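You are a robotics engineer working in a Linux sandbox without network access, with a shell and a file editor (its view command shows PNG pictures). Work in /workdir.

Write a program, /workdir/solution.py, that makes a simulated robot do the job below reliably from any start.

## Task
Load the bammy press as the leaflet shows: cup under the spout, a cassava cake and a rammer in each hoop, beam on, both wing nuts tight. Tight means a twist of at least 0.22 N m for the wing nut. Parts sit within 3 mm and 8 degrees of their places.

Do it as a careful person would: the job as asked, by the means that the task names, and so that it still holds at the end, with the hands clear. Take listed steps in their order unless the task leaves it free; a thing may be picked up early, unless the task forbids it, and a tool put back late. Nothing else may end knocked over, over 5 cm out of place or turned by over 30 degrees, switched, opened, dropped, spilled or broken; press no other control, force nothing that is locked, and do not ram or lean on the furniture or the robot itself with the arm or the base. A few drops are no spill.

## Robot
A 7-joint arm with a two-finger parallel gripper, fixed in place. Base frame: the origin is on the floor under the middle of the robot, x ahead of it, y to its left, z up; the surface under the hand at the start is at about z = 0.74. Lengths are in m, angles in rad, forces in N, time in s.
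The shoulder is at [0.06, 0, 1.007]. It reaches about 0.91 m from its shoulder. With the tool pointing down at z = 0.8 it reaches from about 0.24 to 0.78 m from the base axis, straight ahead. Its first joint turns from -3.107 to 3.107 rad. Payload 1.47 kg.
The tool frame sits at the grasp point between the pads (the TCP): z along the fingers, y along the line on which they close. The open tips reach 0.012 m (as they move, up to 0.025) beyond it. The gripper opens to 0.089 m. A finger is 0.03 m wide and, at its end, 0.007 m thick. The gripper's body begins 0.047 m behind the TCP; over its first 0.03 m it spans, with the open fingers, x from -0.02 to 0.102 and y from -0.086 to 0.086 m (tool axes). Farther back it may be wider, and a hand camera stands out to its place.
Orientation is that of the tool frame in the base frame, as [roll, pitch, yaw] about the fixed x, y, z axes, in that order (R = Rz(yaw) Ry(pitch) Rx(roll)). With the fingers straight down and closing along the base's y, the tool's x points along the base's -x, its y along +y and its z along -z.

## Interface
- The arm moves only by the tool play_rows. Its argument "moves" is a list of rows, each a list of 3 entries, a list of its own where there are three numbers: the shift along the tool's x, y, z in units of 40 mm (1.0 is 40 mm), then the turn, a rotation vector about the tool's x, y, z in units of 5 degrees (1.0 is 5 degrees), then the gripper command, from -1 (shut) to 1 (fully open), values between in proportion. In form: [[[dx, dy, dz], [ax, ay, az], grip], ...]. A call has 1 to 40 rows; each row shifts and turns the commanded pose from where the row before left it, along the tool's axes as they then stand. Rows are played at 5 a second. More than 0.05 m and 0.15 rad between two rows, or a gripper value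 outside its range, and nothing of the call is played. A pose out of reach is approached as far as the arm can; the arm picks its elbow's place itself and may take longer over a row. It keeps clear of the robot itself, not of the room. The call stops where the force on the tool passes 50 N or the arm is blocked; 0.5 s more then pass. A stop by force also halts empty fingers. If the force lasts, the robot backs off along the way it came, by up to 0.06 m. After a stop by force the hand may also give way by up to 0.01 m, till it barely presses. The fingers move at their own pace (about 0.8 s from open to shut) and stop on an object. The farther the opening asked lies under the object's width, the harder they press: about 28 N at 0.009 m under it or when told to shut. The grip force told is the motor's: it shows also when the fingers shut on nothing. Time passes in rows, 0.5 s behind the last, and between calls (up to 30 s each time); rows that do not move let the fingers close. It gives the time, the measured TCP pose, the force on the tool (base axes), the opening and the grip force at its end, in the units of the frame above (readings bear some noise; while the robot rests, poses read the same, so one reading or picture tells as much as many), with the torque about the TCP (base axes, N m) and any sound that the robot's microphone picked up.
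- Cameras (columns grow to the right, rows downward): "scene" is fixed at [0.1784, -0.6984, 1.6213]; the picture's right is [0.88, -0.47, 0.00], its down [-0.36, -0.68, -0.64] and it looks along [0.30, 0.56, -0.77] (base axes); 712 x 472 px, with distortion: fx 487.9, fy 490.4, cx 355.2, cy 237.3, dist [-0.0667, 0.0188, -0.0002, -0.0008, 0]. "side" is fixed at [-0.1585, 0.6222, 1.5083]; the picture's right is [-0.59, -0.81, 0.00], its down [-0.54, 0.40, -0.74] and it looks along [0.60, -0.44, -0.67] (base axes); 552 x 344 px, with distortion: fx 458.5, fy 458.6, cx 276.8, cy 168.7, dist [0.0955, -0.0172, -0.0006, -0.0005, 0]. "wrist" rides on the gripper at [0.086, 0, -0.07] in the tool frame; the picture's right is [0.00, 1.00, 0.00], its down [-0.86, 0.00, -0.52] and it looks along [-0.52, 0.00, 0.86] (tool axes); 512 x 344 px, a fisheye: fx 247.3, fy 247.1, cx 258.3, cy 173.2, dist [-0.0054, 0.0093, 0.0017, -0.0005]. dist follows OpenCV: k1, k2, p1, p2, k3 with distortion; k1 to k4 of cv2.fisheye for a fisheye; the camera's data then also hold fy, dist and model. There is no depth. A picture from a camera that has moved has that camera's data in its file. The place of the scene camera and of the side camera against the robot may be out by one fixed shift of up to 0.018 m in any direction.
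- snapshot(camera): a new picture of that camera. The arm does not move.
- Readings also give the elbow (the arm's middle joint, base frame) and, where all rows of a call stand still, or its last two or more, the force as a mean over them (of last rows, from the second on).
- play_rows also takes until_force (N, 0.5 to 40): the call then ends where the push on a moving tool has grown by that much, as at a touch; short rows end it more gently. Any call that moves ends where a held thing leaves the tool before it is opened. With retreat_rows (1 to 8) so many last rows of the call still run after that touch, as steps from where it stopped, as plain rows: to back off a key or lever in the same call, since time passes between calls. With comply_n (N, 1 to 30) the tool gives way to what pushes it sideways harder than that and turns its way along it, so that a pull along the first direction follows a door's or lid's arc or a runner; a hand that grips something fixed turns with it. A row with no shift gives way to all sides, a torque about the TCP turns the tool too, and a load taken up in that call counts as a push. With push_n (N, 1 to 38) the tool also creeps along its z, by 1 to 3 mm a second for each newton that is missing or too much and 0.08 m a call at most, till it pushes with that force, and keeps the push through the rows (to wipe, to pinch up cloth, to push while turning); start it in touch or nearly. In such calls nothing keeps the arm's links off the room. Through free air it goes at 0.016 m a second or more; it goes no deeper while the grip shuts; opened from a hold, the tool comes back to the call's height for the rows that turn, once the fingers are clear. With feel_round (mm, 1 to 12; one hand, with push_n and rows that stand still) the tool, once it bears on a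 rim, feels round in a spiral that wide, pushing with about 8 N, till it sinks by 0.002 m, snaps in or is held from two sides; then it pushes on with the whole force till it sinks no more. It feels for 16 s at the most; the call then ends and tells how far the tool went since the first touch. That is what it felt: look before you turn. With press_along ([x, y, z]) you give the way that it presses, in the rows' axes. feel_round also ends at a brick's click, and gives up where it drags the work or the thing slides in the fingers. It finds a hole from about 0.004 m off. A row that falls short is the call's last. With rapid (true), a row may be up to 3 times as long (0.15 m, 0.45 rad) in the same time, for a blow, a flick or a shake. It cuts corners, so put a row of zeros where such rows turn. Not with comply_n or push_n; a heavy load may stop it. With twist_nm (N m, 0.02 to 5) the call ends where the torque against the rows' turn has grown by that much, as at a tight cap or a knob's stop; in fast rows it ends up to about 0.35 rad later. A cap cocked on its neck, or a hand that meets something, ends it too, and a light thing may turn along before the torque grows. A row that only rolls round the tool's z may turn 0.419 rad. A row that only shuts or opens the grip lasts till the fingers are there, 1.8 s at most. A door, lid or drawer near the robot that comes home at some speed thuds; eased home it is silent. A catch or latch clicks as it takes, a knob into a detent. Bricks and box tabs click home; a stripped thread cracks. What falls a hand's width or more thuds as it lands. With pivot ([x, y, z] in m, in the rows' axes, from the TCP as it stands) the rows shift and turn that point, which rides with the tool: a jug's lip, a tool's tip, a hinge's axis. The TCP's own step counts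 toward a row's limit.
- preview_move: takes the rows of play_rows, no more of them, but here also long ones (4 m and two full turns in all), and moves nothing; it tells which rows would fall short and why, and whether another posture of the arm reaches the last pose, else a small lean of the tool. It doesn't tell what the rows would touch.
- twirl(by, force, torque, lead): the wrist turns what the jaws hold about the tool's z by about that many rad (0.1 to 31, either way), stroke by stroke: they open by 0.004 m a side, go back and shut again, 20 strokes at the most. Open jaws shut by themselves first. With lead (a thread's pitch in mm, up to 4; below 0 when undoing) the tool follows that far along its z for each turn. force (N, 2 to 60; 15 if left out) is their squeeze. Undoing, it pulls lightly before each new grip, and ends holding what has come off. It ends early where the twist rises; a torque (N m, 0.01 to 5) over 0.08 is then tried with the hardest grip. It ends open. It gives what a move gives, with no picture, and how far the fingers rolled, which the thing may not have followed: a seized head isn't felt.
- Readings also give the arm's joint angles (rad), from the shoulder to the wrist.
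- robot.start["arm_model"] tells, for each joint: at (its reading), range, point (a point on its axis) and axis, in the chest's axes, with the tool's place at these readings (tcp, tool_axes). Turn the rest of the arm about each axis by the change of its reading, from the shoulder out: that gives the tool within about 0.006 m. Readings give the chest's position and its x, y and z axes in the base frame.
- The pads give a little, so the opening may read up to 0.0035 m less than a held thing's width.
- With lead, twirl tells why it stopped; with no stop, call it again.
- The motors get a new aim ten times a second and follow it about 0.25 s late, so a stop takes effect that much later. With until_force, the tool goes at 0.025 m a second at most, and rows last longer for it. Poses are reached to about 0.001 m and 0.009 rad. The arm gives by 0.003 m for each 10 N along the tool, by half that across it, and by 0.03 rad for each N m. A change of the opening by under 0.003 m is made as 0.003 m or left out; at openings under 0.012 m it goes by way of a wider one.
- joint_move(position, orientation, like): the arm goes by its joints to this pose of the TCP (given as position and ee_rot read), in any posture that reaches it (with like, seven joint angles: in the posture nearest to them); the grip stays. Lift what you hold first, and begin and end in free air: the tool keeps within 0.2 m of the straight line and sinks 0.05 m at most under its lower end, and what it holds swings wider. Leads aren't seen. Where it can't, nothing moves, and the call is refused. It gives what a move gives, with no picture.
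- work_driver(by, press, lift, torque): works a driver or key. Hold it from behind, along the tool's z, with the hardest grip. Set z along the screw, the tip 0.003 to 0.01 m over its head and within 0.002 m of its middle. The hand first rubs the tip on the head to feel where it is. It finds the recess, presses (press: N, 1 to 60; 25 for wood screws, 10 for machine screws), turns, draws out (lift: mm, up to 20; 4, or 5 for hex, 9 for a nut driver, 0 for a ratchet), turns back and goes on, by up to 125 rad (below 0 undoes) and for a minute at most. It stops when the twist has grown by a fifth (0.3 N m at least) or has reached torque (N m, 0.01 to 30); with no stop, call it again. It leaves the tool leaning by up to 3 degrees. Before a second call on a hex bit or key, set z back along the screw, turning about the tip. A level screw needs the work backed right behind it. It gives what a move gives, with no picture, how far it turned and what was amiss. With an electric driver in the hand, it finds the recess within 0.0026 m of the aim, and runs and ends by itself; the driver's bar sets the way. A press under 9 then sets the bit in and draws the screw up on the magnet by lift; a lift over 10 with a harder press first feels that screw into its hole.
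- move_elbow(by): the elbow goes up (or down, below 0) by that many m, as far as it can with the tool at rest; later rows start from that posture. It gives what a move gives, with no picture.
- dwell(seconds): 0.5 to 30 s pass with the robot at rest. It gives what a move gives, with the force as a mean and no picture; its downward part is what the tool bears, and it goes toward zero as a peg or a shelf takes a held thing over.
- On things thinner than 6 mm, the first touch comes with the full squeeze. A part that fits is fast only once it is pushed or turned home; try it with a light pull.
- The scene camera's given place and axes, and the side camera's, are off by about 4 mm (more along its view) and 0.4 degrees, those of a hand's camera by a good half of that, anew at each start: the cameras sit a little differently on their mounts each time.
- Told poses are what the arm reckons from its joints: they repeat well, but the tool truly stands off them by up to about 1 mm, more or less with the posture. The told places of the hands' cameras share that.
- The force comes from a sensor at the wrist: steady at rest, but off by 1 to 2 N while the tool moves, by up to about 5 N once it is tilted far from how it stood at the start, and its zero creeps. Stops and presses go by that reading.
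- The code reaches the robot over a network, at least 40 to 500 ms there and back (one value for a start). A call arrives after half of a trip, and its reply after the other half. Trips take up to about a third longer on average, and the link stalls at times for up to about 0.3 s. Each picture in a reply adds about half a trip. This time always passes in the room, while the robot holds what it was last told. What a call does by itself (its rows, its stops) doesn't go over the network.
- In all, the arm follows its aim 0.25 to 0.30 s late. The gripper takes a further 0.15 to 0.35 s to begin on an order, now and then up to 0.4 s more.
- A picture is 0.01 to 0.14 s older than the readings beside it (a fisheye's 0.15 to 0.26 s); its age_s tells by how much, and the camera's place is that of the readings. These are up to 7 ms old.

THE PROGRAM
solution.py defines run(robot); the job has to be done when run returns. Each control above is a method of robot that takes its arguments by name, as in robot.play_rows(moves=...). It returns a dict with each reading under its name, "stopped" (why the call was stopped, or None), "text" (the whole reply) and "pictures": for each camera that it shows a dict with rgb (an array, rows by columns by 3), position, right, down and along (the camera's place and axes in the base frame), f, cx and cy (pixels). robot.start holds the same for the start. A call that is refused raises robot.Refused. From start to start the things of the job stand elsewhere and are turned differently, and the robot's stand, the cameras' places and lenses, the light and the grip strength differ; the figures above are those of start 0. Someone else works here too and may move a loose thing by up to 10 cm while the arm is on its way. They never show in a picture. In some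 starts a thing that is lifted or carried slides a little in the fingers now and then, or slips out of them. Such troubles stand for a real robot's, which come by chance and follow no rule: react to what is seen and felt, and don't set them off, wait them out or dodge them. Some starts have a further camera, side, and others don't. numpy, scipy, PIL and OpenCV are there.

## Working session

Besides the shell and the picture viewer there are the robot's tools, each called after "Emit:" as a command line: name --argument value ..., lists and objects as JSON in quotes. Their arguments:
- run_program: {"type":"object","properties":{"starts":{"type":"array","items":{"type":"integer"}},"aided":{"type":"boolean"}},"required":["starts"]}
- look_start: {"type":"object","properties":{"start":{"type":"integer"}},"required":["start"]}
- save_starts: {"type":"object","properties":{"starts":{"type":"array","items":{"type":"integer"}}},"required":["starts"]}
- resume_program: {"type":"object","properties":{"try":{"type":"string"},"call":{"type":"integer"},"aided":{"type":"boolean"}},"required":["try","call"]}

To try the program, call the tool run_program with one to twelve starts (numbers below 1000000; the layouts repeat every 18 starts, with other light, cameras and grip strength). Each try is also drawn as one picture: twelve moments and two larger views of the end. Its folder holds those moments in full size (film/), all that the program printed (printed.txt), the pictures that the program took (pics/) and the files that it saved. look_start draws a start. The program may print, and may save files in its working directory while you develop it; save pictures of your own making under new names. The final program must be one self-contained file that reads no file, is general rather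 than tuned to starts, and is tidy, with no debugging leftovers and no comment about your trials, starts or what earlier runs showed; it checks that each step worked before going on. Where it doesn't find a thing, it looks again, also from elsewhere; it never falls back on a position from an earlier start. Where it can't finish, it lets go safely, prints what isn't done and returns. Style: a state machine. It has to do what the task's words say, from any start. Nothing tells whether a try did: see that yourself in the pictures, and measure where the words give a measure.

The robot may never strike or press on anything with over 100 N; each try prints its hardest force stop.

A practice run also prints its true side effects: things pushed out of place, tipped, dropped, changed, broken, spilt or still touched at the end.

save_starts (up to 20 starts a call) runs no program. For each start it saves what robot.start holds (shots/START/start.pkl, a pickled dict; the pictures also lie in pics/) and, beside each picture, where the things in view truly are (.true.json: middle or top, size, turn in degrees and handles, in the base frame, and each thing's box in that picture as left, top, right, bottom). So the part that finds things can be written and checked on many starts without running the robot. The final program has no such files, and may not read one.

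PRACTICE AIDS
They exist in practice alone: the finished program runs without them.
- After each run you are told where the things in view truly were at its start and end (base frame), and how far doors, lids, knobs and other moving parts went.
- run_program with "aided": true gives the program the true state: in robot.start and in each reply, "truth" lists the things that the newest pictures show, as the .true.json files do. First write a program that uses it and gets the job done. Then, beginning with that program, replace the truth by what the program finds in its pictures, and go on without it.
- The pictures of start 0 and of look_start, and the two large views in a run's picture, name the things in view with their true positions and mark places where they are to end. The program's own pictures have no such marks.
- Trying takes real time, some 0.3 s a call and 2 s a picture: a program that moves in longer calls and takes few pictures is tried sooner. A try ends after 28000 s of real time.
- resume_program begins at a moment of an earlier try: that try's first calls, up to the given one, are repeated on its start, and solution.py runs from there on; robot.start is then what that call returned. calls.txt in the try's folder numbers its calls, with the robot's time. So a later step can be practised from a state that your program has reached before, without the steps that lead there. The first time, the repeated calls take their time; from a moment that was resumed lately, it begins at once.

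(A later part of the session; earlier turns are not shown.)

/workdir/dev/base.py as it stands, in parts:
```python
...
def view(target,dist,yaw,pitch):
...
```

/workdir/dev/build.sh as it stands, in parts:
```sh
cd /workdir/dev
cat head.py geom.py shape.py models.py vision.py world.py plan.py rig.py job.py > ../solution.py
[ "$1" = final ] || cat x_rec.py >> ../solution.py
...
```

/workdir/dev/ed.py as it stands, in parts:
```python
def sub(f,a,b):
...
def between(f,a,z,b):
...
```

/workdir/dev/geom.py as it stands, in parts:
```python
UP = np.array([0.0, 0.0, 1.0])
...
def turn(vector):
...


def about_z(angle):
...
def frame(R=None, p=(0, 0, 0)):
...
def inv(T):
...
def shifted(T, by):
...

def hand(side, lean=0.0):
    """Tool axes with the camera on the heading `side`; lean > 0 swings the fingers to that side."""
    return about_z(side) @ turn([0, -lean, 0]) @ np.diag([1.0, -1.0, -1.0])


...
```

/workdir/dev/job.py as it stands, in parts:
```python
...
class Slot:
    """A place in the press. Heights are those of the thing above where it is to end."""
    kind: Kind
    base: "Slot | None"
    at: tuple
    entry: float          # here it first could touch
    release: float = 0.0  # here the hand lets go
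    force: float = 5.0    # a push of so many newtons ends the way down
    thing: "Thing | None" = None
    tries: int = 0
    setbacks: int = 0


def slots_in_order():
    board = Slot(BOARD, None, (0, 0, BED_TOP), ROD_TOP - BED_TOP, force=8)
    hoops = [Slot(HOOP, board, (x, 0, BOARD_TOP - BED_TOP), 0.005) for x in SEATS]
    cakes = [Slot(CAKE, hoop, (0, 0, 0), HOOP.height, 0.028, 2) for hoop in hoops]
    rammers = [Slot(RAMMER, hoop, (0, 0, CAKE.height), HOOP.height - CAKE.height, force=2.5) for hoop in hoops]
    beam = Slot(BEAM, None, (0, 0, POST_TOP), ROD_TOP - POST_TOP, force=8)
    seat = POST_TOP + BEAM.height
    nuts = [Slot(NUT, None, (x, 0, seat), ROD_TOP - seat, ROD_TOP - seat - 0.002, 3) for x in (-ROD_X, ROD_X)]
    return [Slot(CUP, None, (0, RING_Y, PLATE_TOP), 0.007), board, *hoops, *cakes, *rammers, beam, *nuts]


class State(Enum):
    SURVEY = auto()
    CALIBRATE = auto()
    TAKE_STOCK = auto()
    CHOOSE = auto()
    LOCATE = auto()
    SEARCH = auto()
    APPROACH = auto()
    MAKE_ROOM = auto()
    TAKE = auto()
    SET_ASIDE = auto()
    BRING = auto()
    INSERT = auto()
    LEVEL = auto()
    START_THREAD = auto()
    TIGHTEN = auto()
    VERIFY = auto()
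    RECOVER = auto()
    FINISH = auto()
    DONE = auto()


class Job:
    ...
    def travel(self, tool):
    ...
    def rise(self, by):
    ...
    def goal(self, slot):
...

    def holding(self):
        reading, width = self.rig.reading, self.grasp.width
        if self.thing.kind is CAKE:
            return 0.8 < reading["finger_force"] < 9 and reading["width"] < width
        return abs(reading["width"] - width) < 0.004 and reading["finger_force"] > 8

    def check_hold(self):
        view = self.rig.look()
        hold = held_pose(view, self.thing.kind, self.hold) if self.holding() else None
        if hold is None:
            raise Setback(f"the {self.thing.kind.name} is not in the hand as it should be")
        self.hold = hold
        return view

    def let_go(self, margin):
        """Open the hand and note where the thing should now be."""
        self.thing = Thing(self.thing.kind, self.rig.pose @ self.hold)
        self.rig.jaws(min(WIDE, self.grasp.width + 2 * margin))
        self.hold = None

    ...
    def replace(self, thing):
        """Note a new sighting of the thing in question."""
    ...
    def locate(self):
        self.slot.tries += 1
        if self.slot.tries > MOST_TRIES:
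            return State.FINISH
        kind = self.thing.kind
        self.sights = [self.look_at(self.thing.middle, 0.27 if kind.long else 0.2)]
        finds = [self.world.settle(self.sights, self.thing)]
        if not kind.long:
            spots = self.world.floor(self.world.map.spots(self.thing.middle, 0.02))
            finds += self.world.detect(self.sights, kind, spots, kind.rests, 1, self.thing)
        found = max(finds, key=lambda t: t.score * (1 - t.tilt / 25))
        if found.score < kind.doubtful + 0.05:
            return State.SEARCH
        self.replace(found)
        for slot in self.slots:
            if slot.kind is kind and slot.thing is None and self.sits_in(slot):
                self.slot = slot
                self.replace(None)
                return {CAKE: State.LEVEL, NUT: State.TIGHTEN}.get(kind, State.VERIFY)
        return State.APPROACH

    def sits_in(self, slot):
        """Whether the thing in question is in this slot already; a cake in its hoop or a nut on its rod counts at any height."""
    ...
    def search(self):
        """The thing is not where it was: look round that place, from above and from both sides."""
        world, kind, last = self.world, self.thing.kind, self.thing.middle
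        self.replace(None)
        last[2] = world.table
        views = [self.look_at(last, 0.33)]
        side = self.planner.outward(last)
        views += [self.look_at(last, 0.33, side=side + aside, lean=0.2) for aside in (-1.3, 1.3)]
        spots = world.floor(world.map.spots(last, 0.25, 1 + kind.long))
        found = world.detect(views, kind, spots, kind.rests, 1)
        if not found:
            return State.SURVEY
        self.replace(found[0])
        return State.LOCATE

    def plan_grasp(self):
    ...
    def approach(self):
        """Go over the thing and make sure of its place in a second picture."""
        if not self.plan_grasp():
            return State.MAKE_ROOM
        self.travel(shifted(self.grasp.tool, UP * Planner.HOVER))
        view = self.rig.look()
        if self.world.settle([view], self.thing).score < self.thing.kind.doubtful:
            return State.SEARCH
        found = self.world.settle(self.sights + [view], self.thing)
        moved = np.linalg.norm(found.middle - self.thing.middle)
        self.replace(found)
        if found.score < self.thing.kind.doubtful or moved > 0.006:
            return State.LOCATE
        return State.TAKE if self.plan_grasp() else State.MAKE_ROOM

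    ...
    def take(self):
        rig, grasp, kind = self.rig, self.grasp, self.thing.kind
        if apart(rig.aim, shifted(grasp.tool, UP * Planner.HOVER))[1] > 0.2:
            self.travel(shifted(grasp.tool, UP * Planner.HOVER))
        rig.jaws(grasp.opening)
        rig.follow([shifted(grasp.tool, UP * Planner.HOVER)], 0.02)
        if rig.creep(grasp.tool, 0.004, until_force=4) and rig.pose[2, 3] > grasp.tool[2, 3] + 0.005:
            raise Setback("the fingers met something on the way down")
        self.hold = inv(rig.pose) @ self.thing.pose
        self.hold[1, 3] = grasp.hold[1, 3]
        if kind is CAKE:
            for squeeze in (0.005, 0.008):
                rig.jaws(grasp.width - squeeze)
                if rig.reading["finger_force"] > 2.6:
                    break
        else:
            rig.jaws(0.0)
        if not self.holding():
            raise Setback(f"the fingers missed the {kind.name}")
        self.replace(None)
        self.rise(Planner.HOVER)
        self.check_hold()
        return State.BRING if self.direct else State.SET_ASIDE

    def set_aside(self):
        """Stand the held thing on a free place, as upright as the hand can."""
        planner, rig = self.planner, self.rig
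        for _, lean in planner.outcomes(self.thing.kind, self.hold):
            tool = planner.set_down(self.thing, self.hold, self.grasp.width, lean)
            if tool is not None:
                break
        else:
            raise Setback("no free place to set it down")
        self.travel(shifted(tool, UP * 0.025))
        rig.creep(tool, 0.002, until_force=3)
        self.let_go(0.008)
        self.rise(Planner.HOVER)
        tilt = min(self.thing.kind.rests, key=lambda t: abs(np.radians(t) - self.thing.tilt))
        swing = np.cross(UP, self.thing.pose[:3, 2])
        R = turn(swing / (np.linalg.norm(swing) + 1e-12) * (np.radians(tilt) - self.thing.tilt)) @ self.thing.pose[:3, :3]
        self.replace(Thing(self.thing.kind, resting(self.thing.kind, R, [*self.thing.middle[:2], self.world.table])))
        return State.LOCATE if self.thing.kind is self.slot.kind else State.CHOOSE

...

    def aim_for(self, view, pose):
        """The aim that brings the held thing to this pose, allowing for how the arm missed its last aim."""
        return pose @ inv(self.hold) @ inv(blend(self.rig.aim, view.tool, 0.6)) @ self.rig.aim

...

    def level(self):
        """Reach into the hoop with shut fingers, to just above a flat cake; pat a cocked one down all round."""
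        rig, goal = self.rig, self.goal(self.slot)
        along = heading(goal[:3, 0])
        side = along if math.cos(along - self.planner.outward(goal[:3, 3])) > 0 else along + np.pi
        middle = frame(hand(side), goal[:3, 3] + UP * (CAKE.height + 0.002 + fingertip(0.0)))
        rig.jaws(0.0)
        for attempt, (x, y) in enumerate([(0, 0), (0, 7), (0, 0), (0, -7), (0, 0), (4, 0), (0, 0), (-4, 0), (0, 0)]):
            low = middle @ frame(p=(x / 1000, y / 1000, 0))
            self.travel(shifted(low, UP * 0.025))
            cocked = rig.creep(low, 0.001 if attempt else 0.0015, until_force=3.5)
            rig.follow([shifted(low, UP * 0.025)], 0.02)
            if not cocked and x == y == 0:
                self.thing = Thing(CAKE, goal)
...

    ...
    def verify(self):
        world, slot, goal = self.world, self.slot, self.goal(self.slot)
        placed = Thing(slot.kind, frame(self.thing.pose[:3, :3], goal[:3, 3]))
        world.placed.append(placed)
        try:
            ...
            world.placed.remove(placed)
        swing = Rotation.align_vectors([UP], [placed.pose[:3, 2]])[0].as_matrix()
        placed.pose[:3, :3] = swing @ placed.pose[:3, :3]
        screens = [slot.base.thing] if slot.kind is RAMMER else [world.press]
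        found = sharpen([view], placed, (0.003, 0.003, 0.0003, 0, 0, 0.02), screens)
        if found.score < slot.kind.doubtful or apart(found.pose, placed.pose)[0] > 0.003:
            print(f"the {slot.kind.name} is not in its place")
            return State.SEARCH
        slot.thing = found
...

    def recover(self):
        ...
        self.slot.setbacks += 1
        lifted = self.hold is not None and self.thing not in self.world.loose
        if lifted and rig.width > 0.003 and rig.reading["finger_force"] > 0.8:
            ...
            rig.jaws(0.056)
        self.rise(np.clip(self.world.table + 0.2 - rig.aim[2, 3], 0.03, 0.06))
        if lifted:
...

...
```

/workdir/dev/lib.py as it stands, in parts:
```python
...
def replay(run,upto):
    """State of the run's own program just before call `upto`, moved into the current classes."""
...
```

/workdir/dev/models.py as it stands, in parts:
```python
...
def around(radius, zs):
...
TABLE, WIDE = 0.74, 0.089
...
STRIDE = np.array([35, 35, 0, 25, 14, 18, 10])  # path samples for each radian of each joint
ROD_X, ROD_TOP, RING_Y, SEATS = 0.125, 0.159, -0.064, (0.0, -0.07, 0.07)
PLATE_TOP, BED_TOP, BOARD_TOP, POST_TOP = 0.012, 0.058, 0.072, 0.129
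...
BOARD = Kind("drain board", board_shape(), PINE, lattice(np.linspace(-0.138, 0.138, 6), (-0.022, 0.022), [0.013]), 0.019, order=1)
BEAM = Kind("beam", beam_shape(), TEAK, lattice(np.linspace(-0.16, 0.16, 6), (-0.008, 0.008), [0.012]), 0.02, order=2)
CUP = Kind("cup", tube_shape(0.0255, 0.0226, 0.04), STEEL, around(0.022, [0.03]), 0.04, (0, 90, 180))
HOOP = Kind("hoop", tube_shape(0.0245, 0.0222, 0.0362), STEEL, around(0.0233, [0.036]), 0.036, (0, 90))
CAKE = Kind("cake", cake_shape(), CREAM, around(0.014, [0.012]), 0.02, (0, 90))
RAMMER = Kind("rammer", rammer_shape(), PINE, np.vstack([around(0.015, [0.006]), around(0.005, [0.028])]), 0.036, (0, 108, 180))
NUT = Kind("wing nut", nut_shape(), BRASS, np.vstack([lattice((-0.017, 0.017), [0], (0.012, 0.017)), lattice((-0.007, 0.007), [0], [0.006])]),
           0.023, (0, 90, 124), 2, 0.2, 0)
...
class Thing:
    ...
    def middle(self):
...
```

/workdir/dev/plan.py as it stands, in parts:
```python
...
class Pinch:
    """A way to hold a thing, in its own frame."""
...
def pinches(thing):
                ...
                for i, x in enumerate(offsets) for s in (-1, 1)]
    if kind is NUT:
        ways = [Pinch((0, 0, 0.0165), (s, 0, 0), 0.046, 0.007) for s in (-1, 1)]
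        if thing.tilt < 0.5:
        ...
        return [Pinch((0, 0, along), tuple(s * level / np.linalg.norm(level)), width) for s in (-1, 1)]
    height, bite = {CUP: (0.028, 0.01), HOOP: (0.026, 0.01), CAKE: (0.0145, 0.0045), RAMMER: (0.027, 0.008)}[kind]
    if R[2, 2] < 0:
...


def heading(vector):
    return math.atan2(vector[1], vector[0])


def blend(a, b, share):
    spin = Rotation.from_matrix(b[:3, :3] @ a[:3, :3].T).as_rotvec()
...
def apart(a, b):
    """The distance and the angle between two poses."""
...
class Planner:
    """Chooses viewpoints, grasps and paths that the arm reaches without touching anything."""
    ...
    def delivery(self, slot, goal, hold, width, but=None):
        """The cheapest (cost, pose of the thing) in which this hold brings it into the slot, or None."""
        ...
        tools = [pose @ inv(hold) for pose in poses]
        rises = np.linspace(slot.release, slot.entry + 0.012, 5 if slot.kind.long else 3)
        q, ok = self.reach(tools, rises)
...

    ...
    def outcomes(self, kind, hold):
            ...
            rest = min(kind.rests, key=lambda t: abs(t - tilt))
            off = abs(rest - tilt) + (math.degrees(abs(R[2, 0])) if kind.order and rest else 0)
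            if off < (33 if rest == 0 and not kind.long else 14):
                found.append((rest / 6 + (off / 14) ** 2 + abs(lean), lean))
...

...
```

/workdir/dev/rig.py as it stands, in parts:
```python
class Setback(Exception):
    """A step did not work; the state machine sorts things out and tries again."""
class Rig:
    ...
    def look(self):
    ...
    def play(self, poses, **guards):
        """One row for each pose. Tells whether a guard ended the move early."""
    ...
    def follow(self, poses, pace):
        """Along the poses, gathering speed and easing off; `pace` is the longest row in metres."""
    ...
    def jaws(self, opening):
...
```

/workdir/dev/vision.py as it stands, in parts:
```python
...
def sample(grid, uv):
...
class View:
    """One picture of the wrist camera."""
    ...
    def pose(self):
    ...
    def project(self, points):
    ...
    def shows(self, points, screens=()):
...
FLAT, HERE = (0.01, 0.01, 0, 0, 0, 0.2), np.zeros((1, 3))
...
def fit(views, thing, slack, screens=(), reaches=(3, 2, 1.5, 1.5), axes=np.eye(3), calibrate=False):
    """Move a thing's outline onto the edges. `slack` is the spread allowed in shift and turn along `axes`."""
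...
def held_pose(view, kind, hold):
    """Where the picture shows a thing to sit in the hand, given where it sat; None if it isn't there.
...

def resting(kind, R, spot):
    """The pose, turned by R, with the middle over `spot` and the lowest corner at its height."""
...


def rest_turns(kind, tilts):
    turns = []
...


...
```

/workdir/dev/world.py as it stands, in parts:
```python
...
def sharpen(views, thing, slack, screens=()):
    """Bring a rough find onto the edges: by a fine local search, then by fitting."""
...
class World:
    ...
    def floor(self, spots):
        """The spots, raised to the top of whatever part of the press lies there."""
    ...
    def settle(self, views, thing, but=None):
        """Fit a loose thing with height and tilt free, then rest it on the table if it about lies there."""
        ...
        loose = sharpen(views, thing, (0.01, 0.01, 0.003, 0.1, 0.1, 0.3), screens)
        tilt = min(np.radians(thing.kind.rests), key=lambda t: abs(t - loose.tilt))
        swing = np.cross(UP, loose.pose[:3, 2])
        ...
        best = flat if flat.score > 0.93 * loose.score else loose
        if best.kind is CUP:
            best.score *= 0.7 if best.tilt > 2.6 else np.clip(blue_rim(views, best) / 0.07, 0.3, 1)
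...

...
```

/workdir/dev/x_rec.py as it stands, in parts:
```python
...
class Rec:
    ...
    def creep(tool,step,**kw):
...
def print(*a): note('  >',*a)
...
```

```bash
cd /workdir/dev; cat > x_e.py <<'E'
from ed import *
sub('plan.py','''def heading(vector):
    return math.atan2(vector[1], vector[0])


''','')
sub('geom.py','''def hand(side''','''def heading(vector):
    return math.atan2(vector[1], vector[0])


def hand(side''')
sub('vision.py','''def rest_turns(kind, tilts):''','''def at_rest(kind, R):
    """The orientations near R in which a thing can lie still. A nut on its side may have rolled onto one wing."""
    tilt = min(kind.rests, key=lambda t: abs(np.radians(t) - math.acos(np.clip(R[2, 2], -1, 1))))
    if tilt % 180 == 0:
        return [Rotation.align_vectors([UP * np.sign(R[2, 2])], [R[:, 2]])[0].as_matrix() @ R]
    lying = about_z(heading(R[:, 2]) + np.pi / 2) @ turn([np.radians(tilt), 0, 0])
    return [lying @ about_z(roll) for roll in ((0, -0.31, 0.31) if kind is NUT and tilt == 90 else [0])]


def rest_turns(kind, tilts):''')
between('world.py','        tilt = min(np.radians(thing.kind.rests)','        if best.kind is CUP','''        spot = [*loose.middle[:2], self.table]
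        flats = [fit(views, Thing(thing.kind, resting(thing.kind, R, spot)), FLAT, screens) for R in at_rest(thing.kind, loose.pose[:3, :3])]
        best = max(flats + [loose], key=lambda t: t.edges * (0.93 if t is loose else 1))
''')
between('plan.py','    if kind is NUT:\n','    height, bite = {CUP','''    if kind is NUT and thing.tilt < 0.5:
        return [Pinch((0, 0, 0.0165), (s, 0, 0), 0.046, 0.007) for s in (-1, 1)]
    width = {CUP: 0.0505, HOOP: 0.049, CAKE: 0.041, RAMMER: 0.041, NUT: 0.046}[kind]
    if abs(R[2, 2]) < 0.7:
        lengthwise, crosswise = about_z(heading(R[:, 2])).T[:2] @ R
        along = {CAKE: 0.014, RAMMER: 0.015, NUT: 0.0165}.get(kind, kind.height / 2)
        ways = [Pinch((0, 0, along), s * crosswise, width, 0.004 if kind is NUT else 0.008) for s in (-1, 1)]
        return ways + [Pinch((0, 0, 0.0113), s * lengthwise, 0.0226, cost=3) for s in (-1, 1) if kind is NUT]
    if kind is NUT:
        return [Pinch((0, 0, 0.0165), (s, 0, 0), width) for s in (-1, 1)]
''')
sub('plan.py','''            off = abs(rest - tilt) + (math.degrees(abs(R[2, 0])) if kind.order and rest else 0)
''','''            off = abs(rest - tilt) + (math.degrees(max(0.0, abs(R[2, 0]) - 0.32)) if kind.order and rest else 0)
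''')
sub('models.py','ROD_X, ROD_TOP, RING_Y, SEATS = 0.125, 0.159, -0.064','ROD_X, ROD_TOP, ROD_STEP, RING_Y, SEATS = 0.125, 0.159, 0.1335, -0.064')
sub('vision.py','''def resting(kind''','''def shows_cake(view, top):
    """Whether the inside of a hoop is pale at this point, as a cake is, and not dark and brown like the board below."""
    points = top + around(0.006, [0])
    red, _, light = np.median(sample(view.colours, view.project(points)), 0) - view.camera.grey
    steep = (view.eye - top)[2] > 0.8 * np.linalg.norm(view.eye - top)
    return steep and view.shows(points).all() and light - 5 * red > -1.0


def resting(kind''')

# job
sub('job.py','''    release: float = 0.0  # here the hand lets go
''','''    bottom: float = -0.003  # the hand goes no deeper than this
''')
sub('job.py','''    entry: float          # here it first could touch''','''    entry: float            # here it first could touch''')
sub('job.py','''    force: float = 5.0    # a push''','''    force: float = 5.0      # a push''')
sub('job.py','HOOP.height - CAKE.height, force=2.5)','HOOP.height - CAKE.height, 0.001, 2.5)')
sub('job.py','ROD_TOP - seat - 0.002, 3)','ROD_TOP - seat - 0.005, 3)')
sub('plan.py','np.linspace(slot.release, slot.entry','np.linspace(max(slot.bottom, 0), slot.entry')
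sub('job.py','''    LEVEL = auto()
''','''    EASE_DOWN = auto()
    LEVEL = auto()
''')
between('job.py','    def holding(self):','    def let_go','''    def holding(self):
        """Whether the fingers feel the thing. A lying nut may turn in them, so any firm hold of it will do."""
        width, force = self.rig.width, self.rig.reading["finger_force"]
        if self.thing.kind is CAKE:
            return 0.8 < force < 9 and width < self.grasp.width
        any_hold = self.thing.kind is NUT and self.thing.tilt > 0.5 and width > 0.012
        return force > 8 and (any_hold or abs(width - self.grasp.width) < 0.004)

    def check_hold(self):
        """Make sure that the thing is still in the hand and see how it has slid there. A cake is only felt."""
        hold = self.hold if self.thing.kind is CAKE else held_pose(self.rig.look(), self.thing.kind, self.hold)
        if hold is None or not self.holding():
            raise Setback(f"the {self.thing.kind.name} is not in the hand as it should be")
        self.hold = hold

''')
sub('job.py','''        if self.world.settle([view], self.thing).score < self.thing.kind.doubtful:
''','''        if self.world.settle([view], self.thing).edges < 0.25:
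''')
sub('job.py','if found.score < self.thing.kind.doubtful or moved > 0.006:','if found.edges < 0.25 or moved > 0.006:')
sub('job.py','''        self.hold = inv(rig.pose) @ self.thing.pose
        self.hold[1, 3] = grasp.hold[1, 3]
        if kind is CAKE:''','''        if kind is CAKE:''')
sub('job.py','''            raise Setback(f"the fingers missed the {kind.name}")
        self.replace(None)
        self.rise(Planner.HOVER)
        self.check_hold()
        return State.BRING if self.direct else State.SET_ASIDE
''','''            raise Setback(f"the fingers missed the {kind.name}")
        self.hold = inv(rig.pose) @ self.thing.pose
        self.hold[1, 3] = grasp.hold[1, 3]
        self.replace(None)
        self.rise(Planner.HOVER)
        if not self.direct:
            return State.SET_ASIDE
        self.check_hold()
        return State.BRING
''')
between('job.py','        tilt = min(self.thing.kind.rests','        return State.LOCATE if self.thing.kind is','''        kind, R = self.thing.kind, at_rest(self.thing.kind, self.thing.pose[:3, :3])[0]
        self.replace(Thing(kind, resting(kind, R, [*self.thing.middle[:2], self.world.table])))
''')
sub('job.py','return State.LOCATE if self.thing.kind is self.slot.kind else','return State.LOCATE if kind is self.slot.kind else')
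between('job.py','    def aim_for(self','    def level(self):','''    def aim_for(self, pose):
        """The aim that brings the held thing to this pose, allowing for how the arm missed its last aim."""
        return pose @ inv(self.hold) @ inv(blend(self.rig.aim, self.rig.pose, 0.6)) @ self.rig.aim

    def insert(self):
        """Lower the thing into its slot; where it meets a rim, try again a little to one side."""
        rig, slot = self.rig, self.slot
        for nudge in [(0, 0), (0, 0), (0, 1), (0, -1), (1, 0), (-1, 0), (1, 1), (-1, -1), (1, -1), (-1, 1)]:
            self.check_hold()
            if apart(rig.pose @ self.hold, self.target)[1] > 0.05:
                option = self.planner.delivery(slot, self.goal(slot), self.hold, self.grasp.width)
                if option is None:
                    break
                self.target = option[1]
                self.travel(shifted(self.target @ inv(self.hold), UP * (slot.entry + 0.02)))
                self.check_hold()
            seat = self.aim_for(self.target @ frame(p=(nudge[0] * 0.0009, nudge[1] * 0.0009, 0)))
            rig.follow([shifted(seat, UP * (slot.entry + 0.005))], 0.01)
            inside = max(slot.bottom, slot.entry - 0.008)
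            stopped = rig.creep(shifted(seat, UP * inside), 0.0015, until_force=slot.force)
            if slot.kind is NUT:
                return State.START_THREAD
            if slot.kind.long and not stopped:
                return State.EASE_DOWN
            if not stopped and inside > slot.bottom:
                rig.creep(shifted(seat, UP * slot.bottom), 0.0025, until_force=slot.force)
            if rig.pose[2, 3] - seat[2, 3] - max(slot.bottom, 0) < (0.0025 if slot.kind in (HOOP, CUP) else 0.004):
                self.let_go(0.004)
                self.rise(0.03)
                return State.LEVEL if slot.kind is CAKE else State.VERIFY
            rig.follow([shifted(seat, UP * (slot.entry + 0.012))], 0.01)
        self.rise(0.02)
        return State.SET_ASIDE

    def ease_down(self):
        """The rods thicken below their threads and a hole may catch there: waggle the part past, and see that it stays level."""
        rig, slot = self.rig, self.slot
        step = ROD_STEP - slot.at[2]
        for attempt in range(6):
            seat = self.aim_for(self.target)
            rig.creep(shifted(seat, UP * (step + 0.002)), 0.002, until_force=15)
            strokes = [about_z(attempt + 1.2 * (i // 4))[:, 0] * (0.0017 if i % 4 < 2 else -0.0017) for i in range(32)] + [np.zeros(3)]
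            rig.play([shifted(seat, stroke + UP * (step + 0.002 - 0.0065 * i / 32)) for i, stroke in enumerate(strokes)])
            if slot.kind is BEAM:
                rig.creep(shifted(seat, UP * slot.bottom), 0.001, until_force=slot.force)
            self.check_hold()
            if abs((rig.pose @ self.hold)[2, 0]) < 0.009:
                if slot.kind is BOARD:
                    rig.creep(shifted(self.aim_for(self.target), UP * slot.bottom), 0.0025, until_force=slot.force)
                if (rig.pose @ self.hold)[2, 3] - self.target[2, 3] < 0.004:
                    self.let_go(0.004)
                    self.rise(max(0.03, slot.entry))
                    return State.VERIFY
        raise Setback(f"the {slot.kind.name} does not go down the rods")

''')
between('job.py','''        swing = Rotation.align_vectors([UP], [placed''','''            print(f"the {slot.kind.name} is not in''','''        screens = [slot.base.thing] if slot.kind is RAMMER else [world.press]
        found = placed if slot.kind is CAKE else sharpen([view], placed, (0.003, 0.003, 0.0003, 0, 0, 0.02), screens)
        seen = shows_cake(view, goal[:3, 3] + UP * CAKE.height) if slot.kind is CAKE else found.score > slot.kind.doubtful
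        if not seen or apart(found.pose, placed.pose)[0] > 0.003:
''')
sub('job.py','''        placed = Thing(slot.kind, frame(self.thing.pose[:3, :3], goal[:3, 3]))
''','''        placed = Thing(slot.kind, frame(about_z(heading(self.thing.pose[:3, 0])), goal[:3, 3]))
''')
sub('job.py','''        spots = world.floor(world.map.spots(last, 0.25, 1 + kind.long))
''','''        for slot in self.slots:
            if kind is slot.kind is self.slot.kind is CAKE and slot.thing is None:
                if any(shows_cake(view, self.goal(slot)[:3, 3] + UP * CAKE.height) for view in views):
                    self.slot = slot
                    return State.LEVEL
        spots = world.floor(world.map.spots(last, 0.25, 1 + kind.long))
''')
sub('job.py','''        for slot in self.slots:
            if slot.kind is kind and slot.thing is None and self.sits_in(slot):''','''        for slot in self.slots:
            if kind is slot.kind is self.slot.kind and slot.thing is None and self.sits_in(slot):''')
between('job.py','        lifted = self.hold is not None and','        self.rise(np.clip','''        lifted, gripping = self.hold is not None, rig.width > 0.003 and rig.reading["finger_force"] > 0.8
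        if lifted and gripping:
            return State.SET_ASIDE
        if lifted:
            self.let_go(0.008)
        elif gripping:
            rig.jaws(min(WIDE, max(0.056, rig.width + 0.01)))
''')
E
python3 x_e.py; sh build.sh; cat > x_t.py <<'E'
from lib import *
for run,n,idx in (('019_start5',413,(86,87)),('019_start4',408,(84,85)),('019_start4',445,(92,93)),('019_start7',419,(87,88)),('019_start14',486,(99,100)),('019_start10',613,(103,104)),('019_start10',636,(109,109))):
    job,log,pics=replay(run,n); V=[View(pics[i]['pic'],pics[i]['width'],job.rig.camera) for i in idx]; o=[]
    for vs in ([V[0]],[V[1]],V):
        f=job.world.settle(vs,job.thing); o.append('e %.2f roll %.0f tilt %.0f;'%(f.edges,np.degrees(f.pose[2,0]),np.degrees(f.tilt)))
    job.replace(f); job.slot=job.slots[-1]
    print(run,*o,job.plan_grasp() and (job.grasp.style,round(job.grasp.cost,1),np.round(job.grasp.tool[2,3]-job.world.table,4)))
E
python3 x_t.py
```

```text
019_start5 e 0.75 roll -0 tilt 90; e 0.58 roll -0 tilt 90; e 0.54 roll 1 tilt 92; ((-10, 3), np.float64(3.9), np.float64(0.0287))
019_start4 e 0.63 roll 0 tilt 90; e 0.63 roll 17 tilt 90; e 0.61 roll 17 tilt 90; ((-20, 0), np.float64(1.9), np.float64(0.0284))
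019_start4 e 0.52 roll 17 tilt 90; e 0.61 roll -17 tilt 90; e 0.59 roll -17 tilt 90; ((-20, 0), np.float64(1.9), np.float64(0.0284))
019_start7 e 0.63 roll -0 tilt 90; e 0.61 roll -17 tilt 90; e 0.60 roll -17 tilt 90; ((-20, 0), np.float64(4.3), np.float64(0.0284))
019_start14 e 0.72 roll 0 tilt 90; e 0.57 roll 17 tilt 90; e 0.63 roll 17 tilt 90; ((-20, 0), np.float64(1.7), np.float64(0.0284))
019_start10 e 0.69 roll -17 tilt 90; e 0.66 roll -0 tilt 90; e 0.66 roll 0 tilt 90; ((20, 3), np.float64(4.7), np.float64(0.0301))
019_start10 e 0.46 roll 5 tilt 100; e 0.46 roll 5 tilt 100; e 0.42 roll 6 tilt 100; False
```

```bash
cd /workdir; ls; wc -l dev/*.py; cat dev/build.sh
```

```text
dev
pics
runs
shots
solution.py
start0
tools.py
v
    20 dev/base.py
    19 dev/cam0.py
     4 dev/ed.py
    98 dev/geom.py
    12 dev/head.py
   544 dev/job.py
   100 dev/kin.py
   107 dev/lib.py
   140 dev/models.py
   246 dev/plan.py
    98 dev/rig.py
    92 dev/shape.py
   300 dev/vision.py
   132 dev/world.py
    28 dev/x_col.py
    19 dev/x_cons.py
    20 dev/x_det.py
    62 dev/x_dims.py
   188 dev/x_e.py
     7 dev/x_hand.py
    44 dev/x_harness.py
    16 dev/x_held.py
     9 dev/x_l.py
     1 dev/x_model0.py
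    11 dev/x_nut.py
    11 dev/x_nut2.py
     9 dev/x_ortho.py
    14 dev/x_parts.py
    45 dev/x_parts2.py
    21 dev/x_press.py
    70 dev/x_rec.py
    25 dev/x_resume.py
     9 dev/x_s15.py
    14 dev/x_slide.py
    15 dev/x_stock.py
     7 dev/x_t.py
  2557 total
cd /workdir/dev
cat head.py geom.py shape.py models.py vision.py world.py plan.py rig.py job.py > ../solution.py
[ "$1" = final ] || cat x_rec.py >> ../solution.py
python -c "import ast;ast.parse(open('/workdir/solution.py').read())"
```

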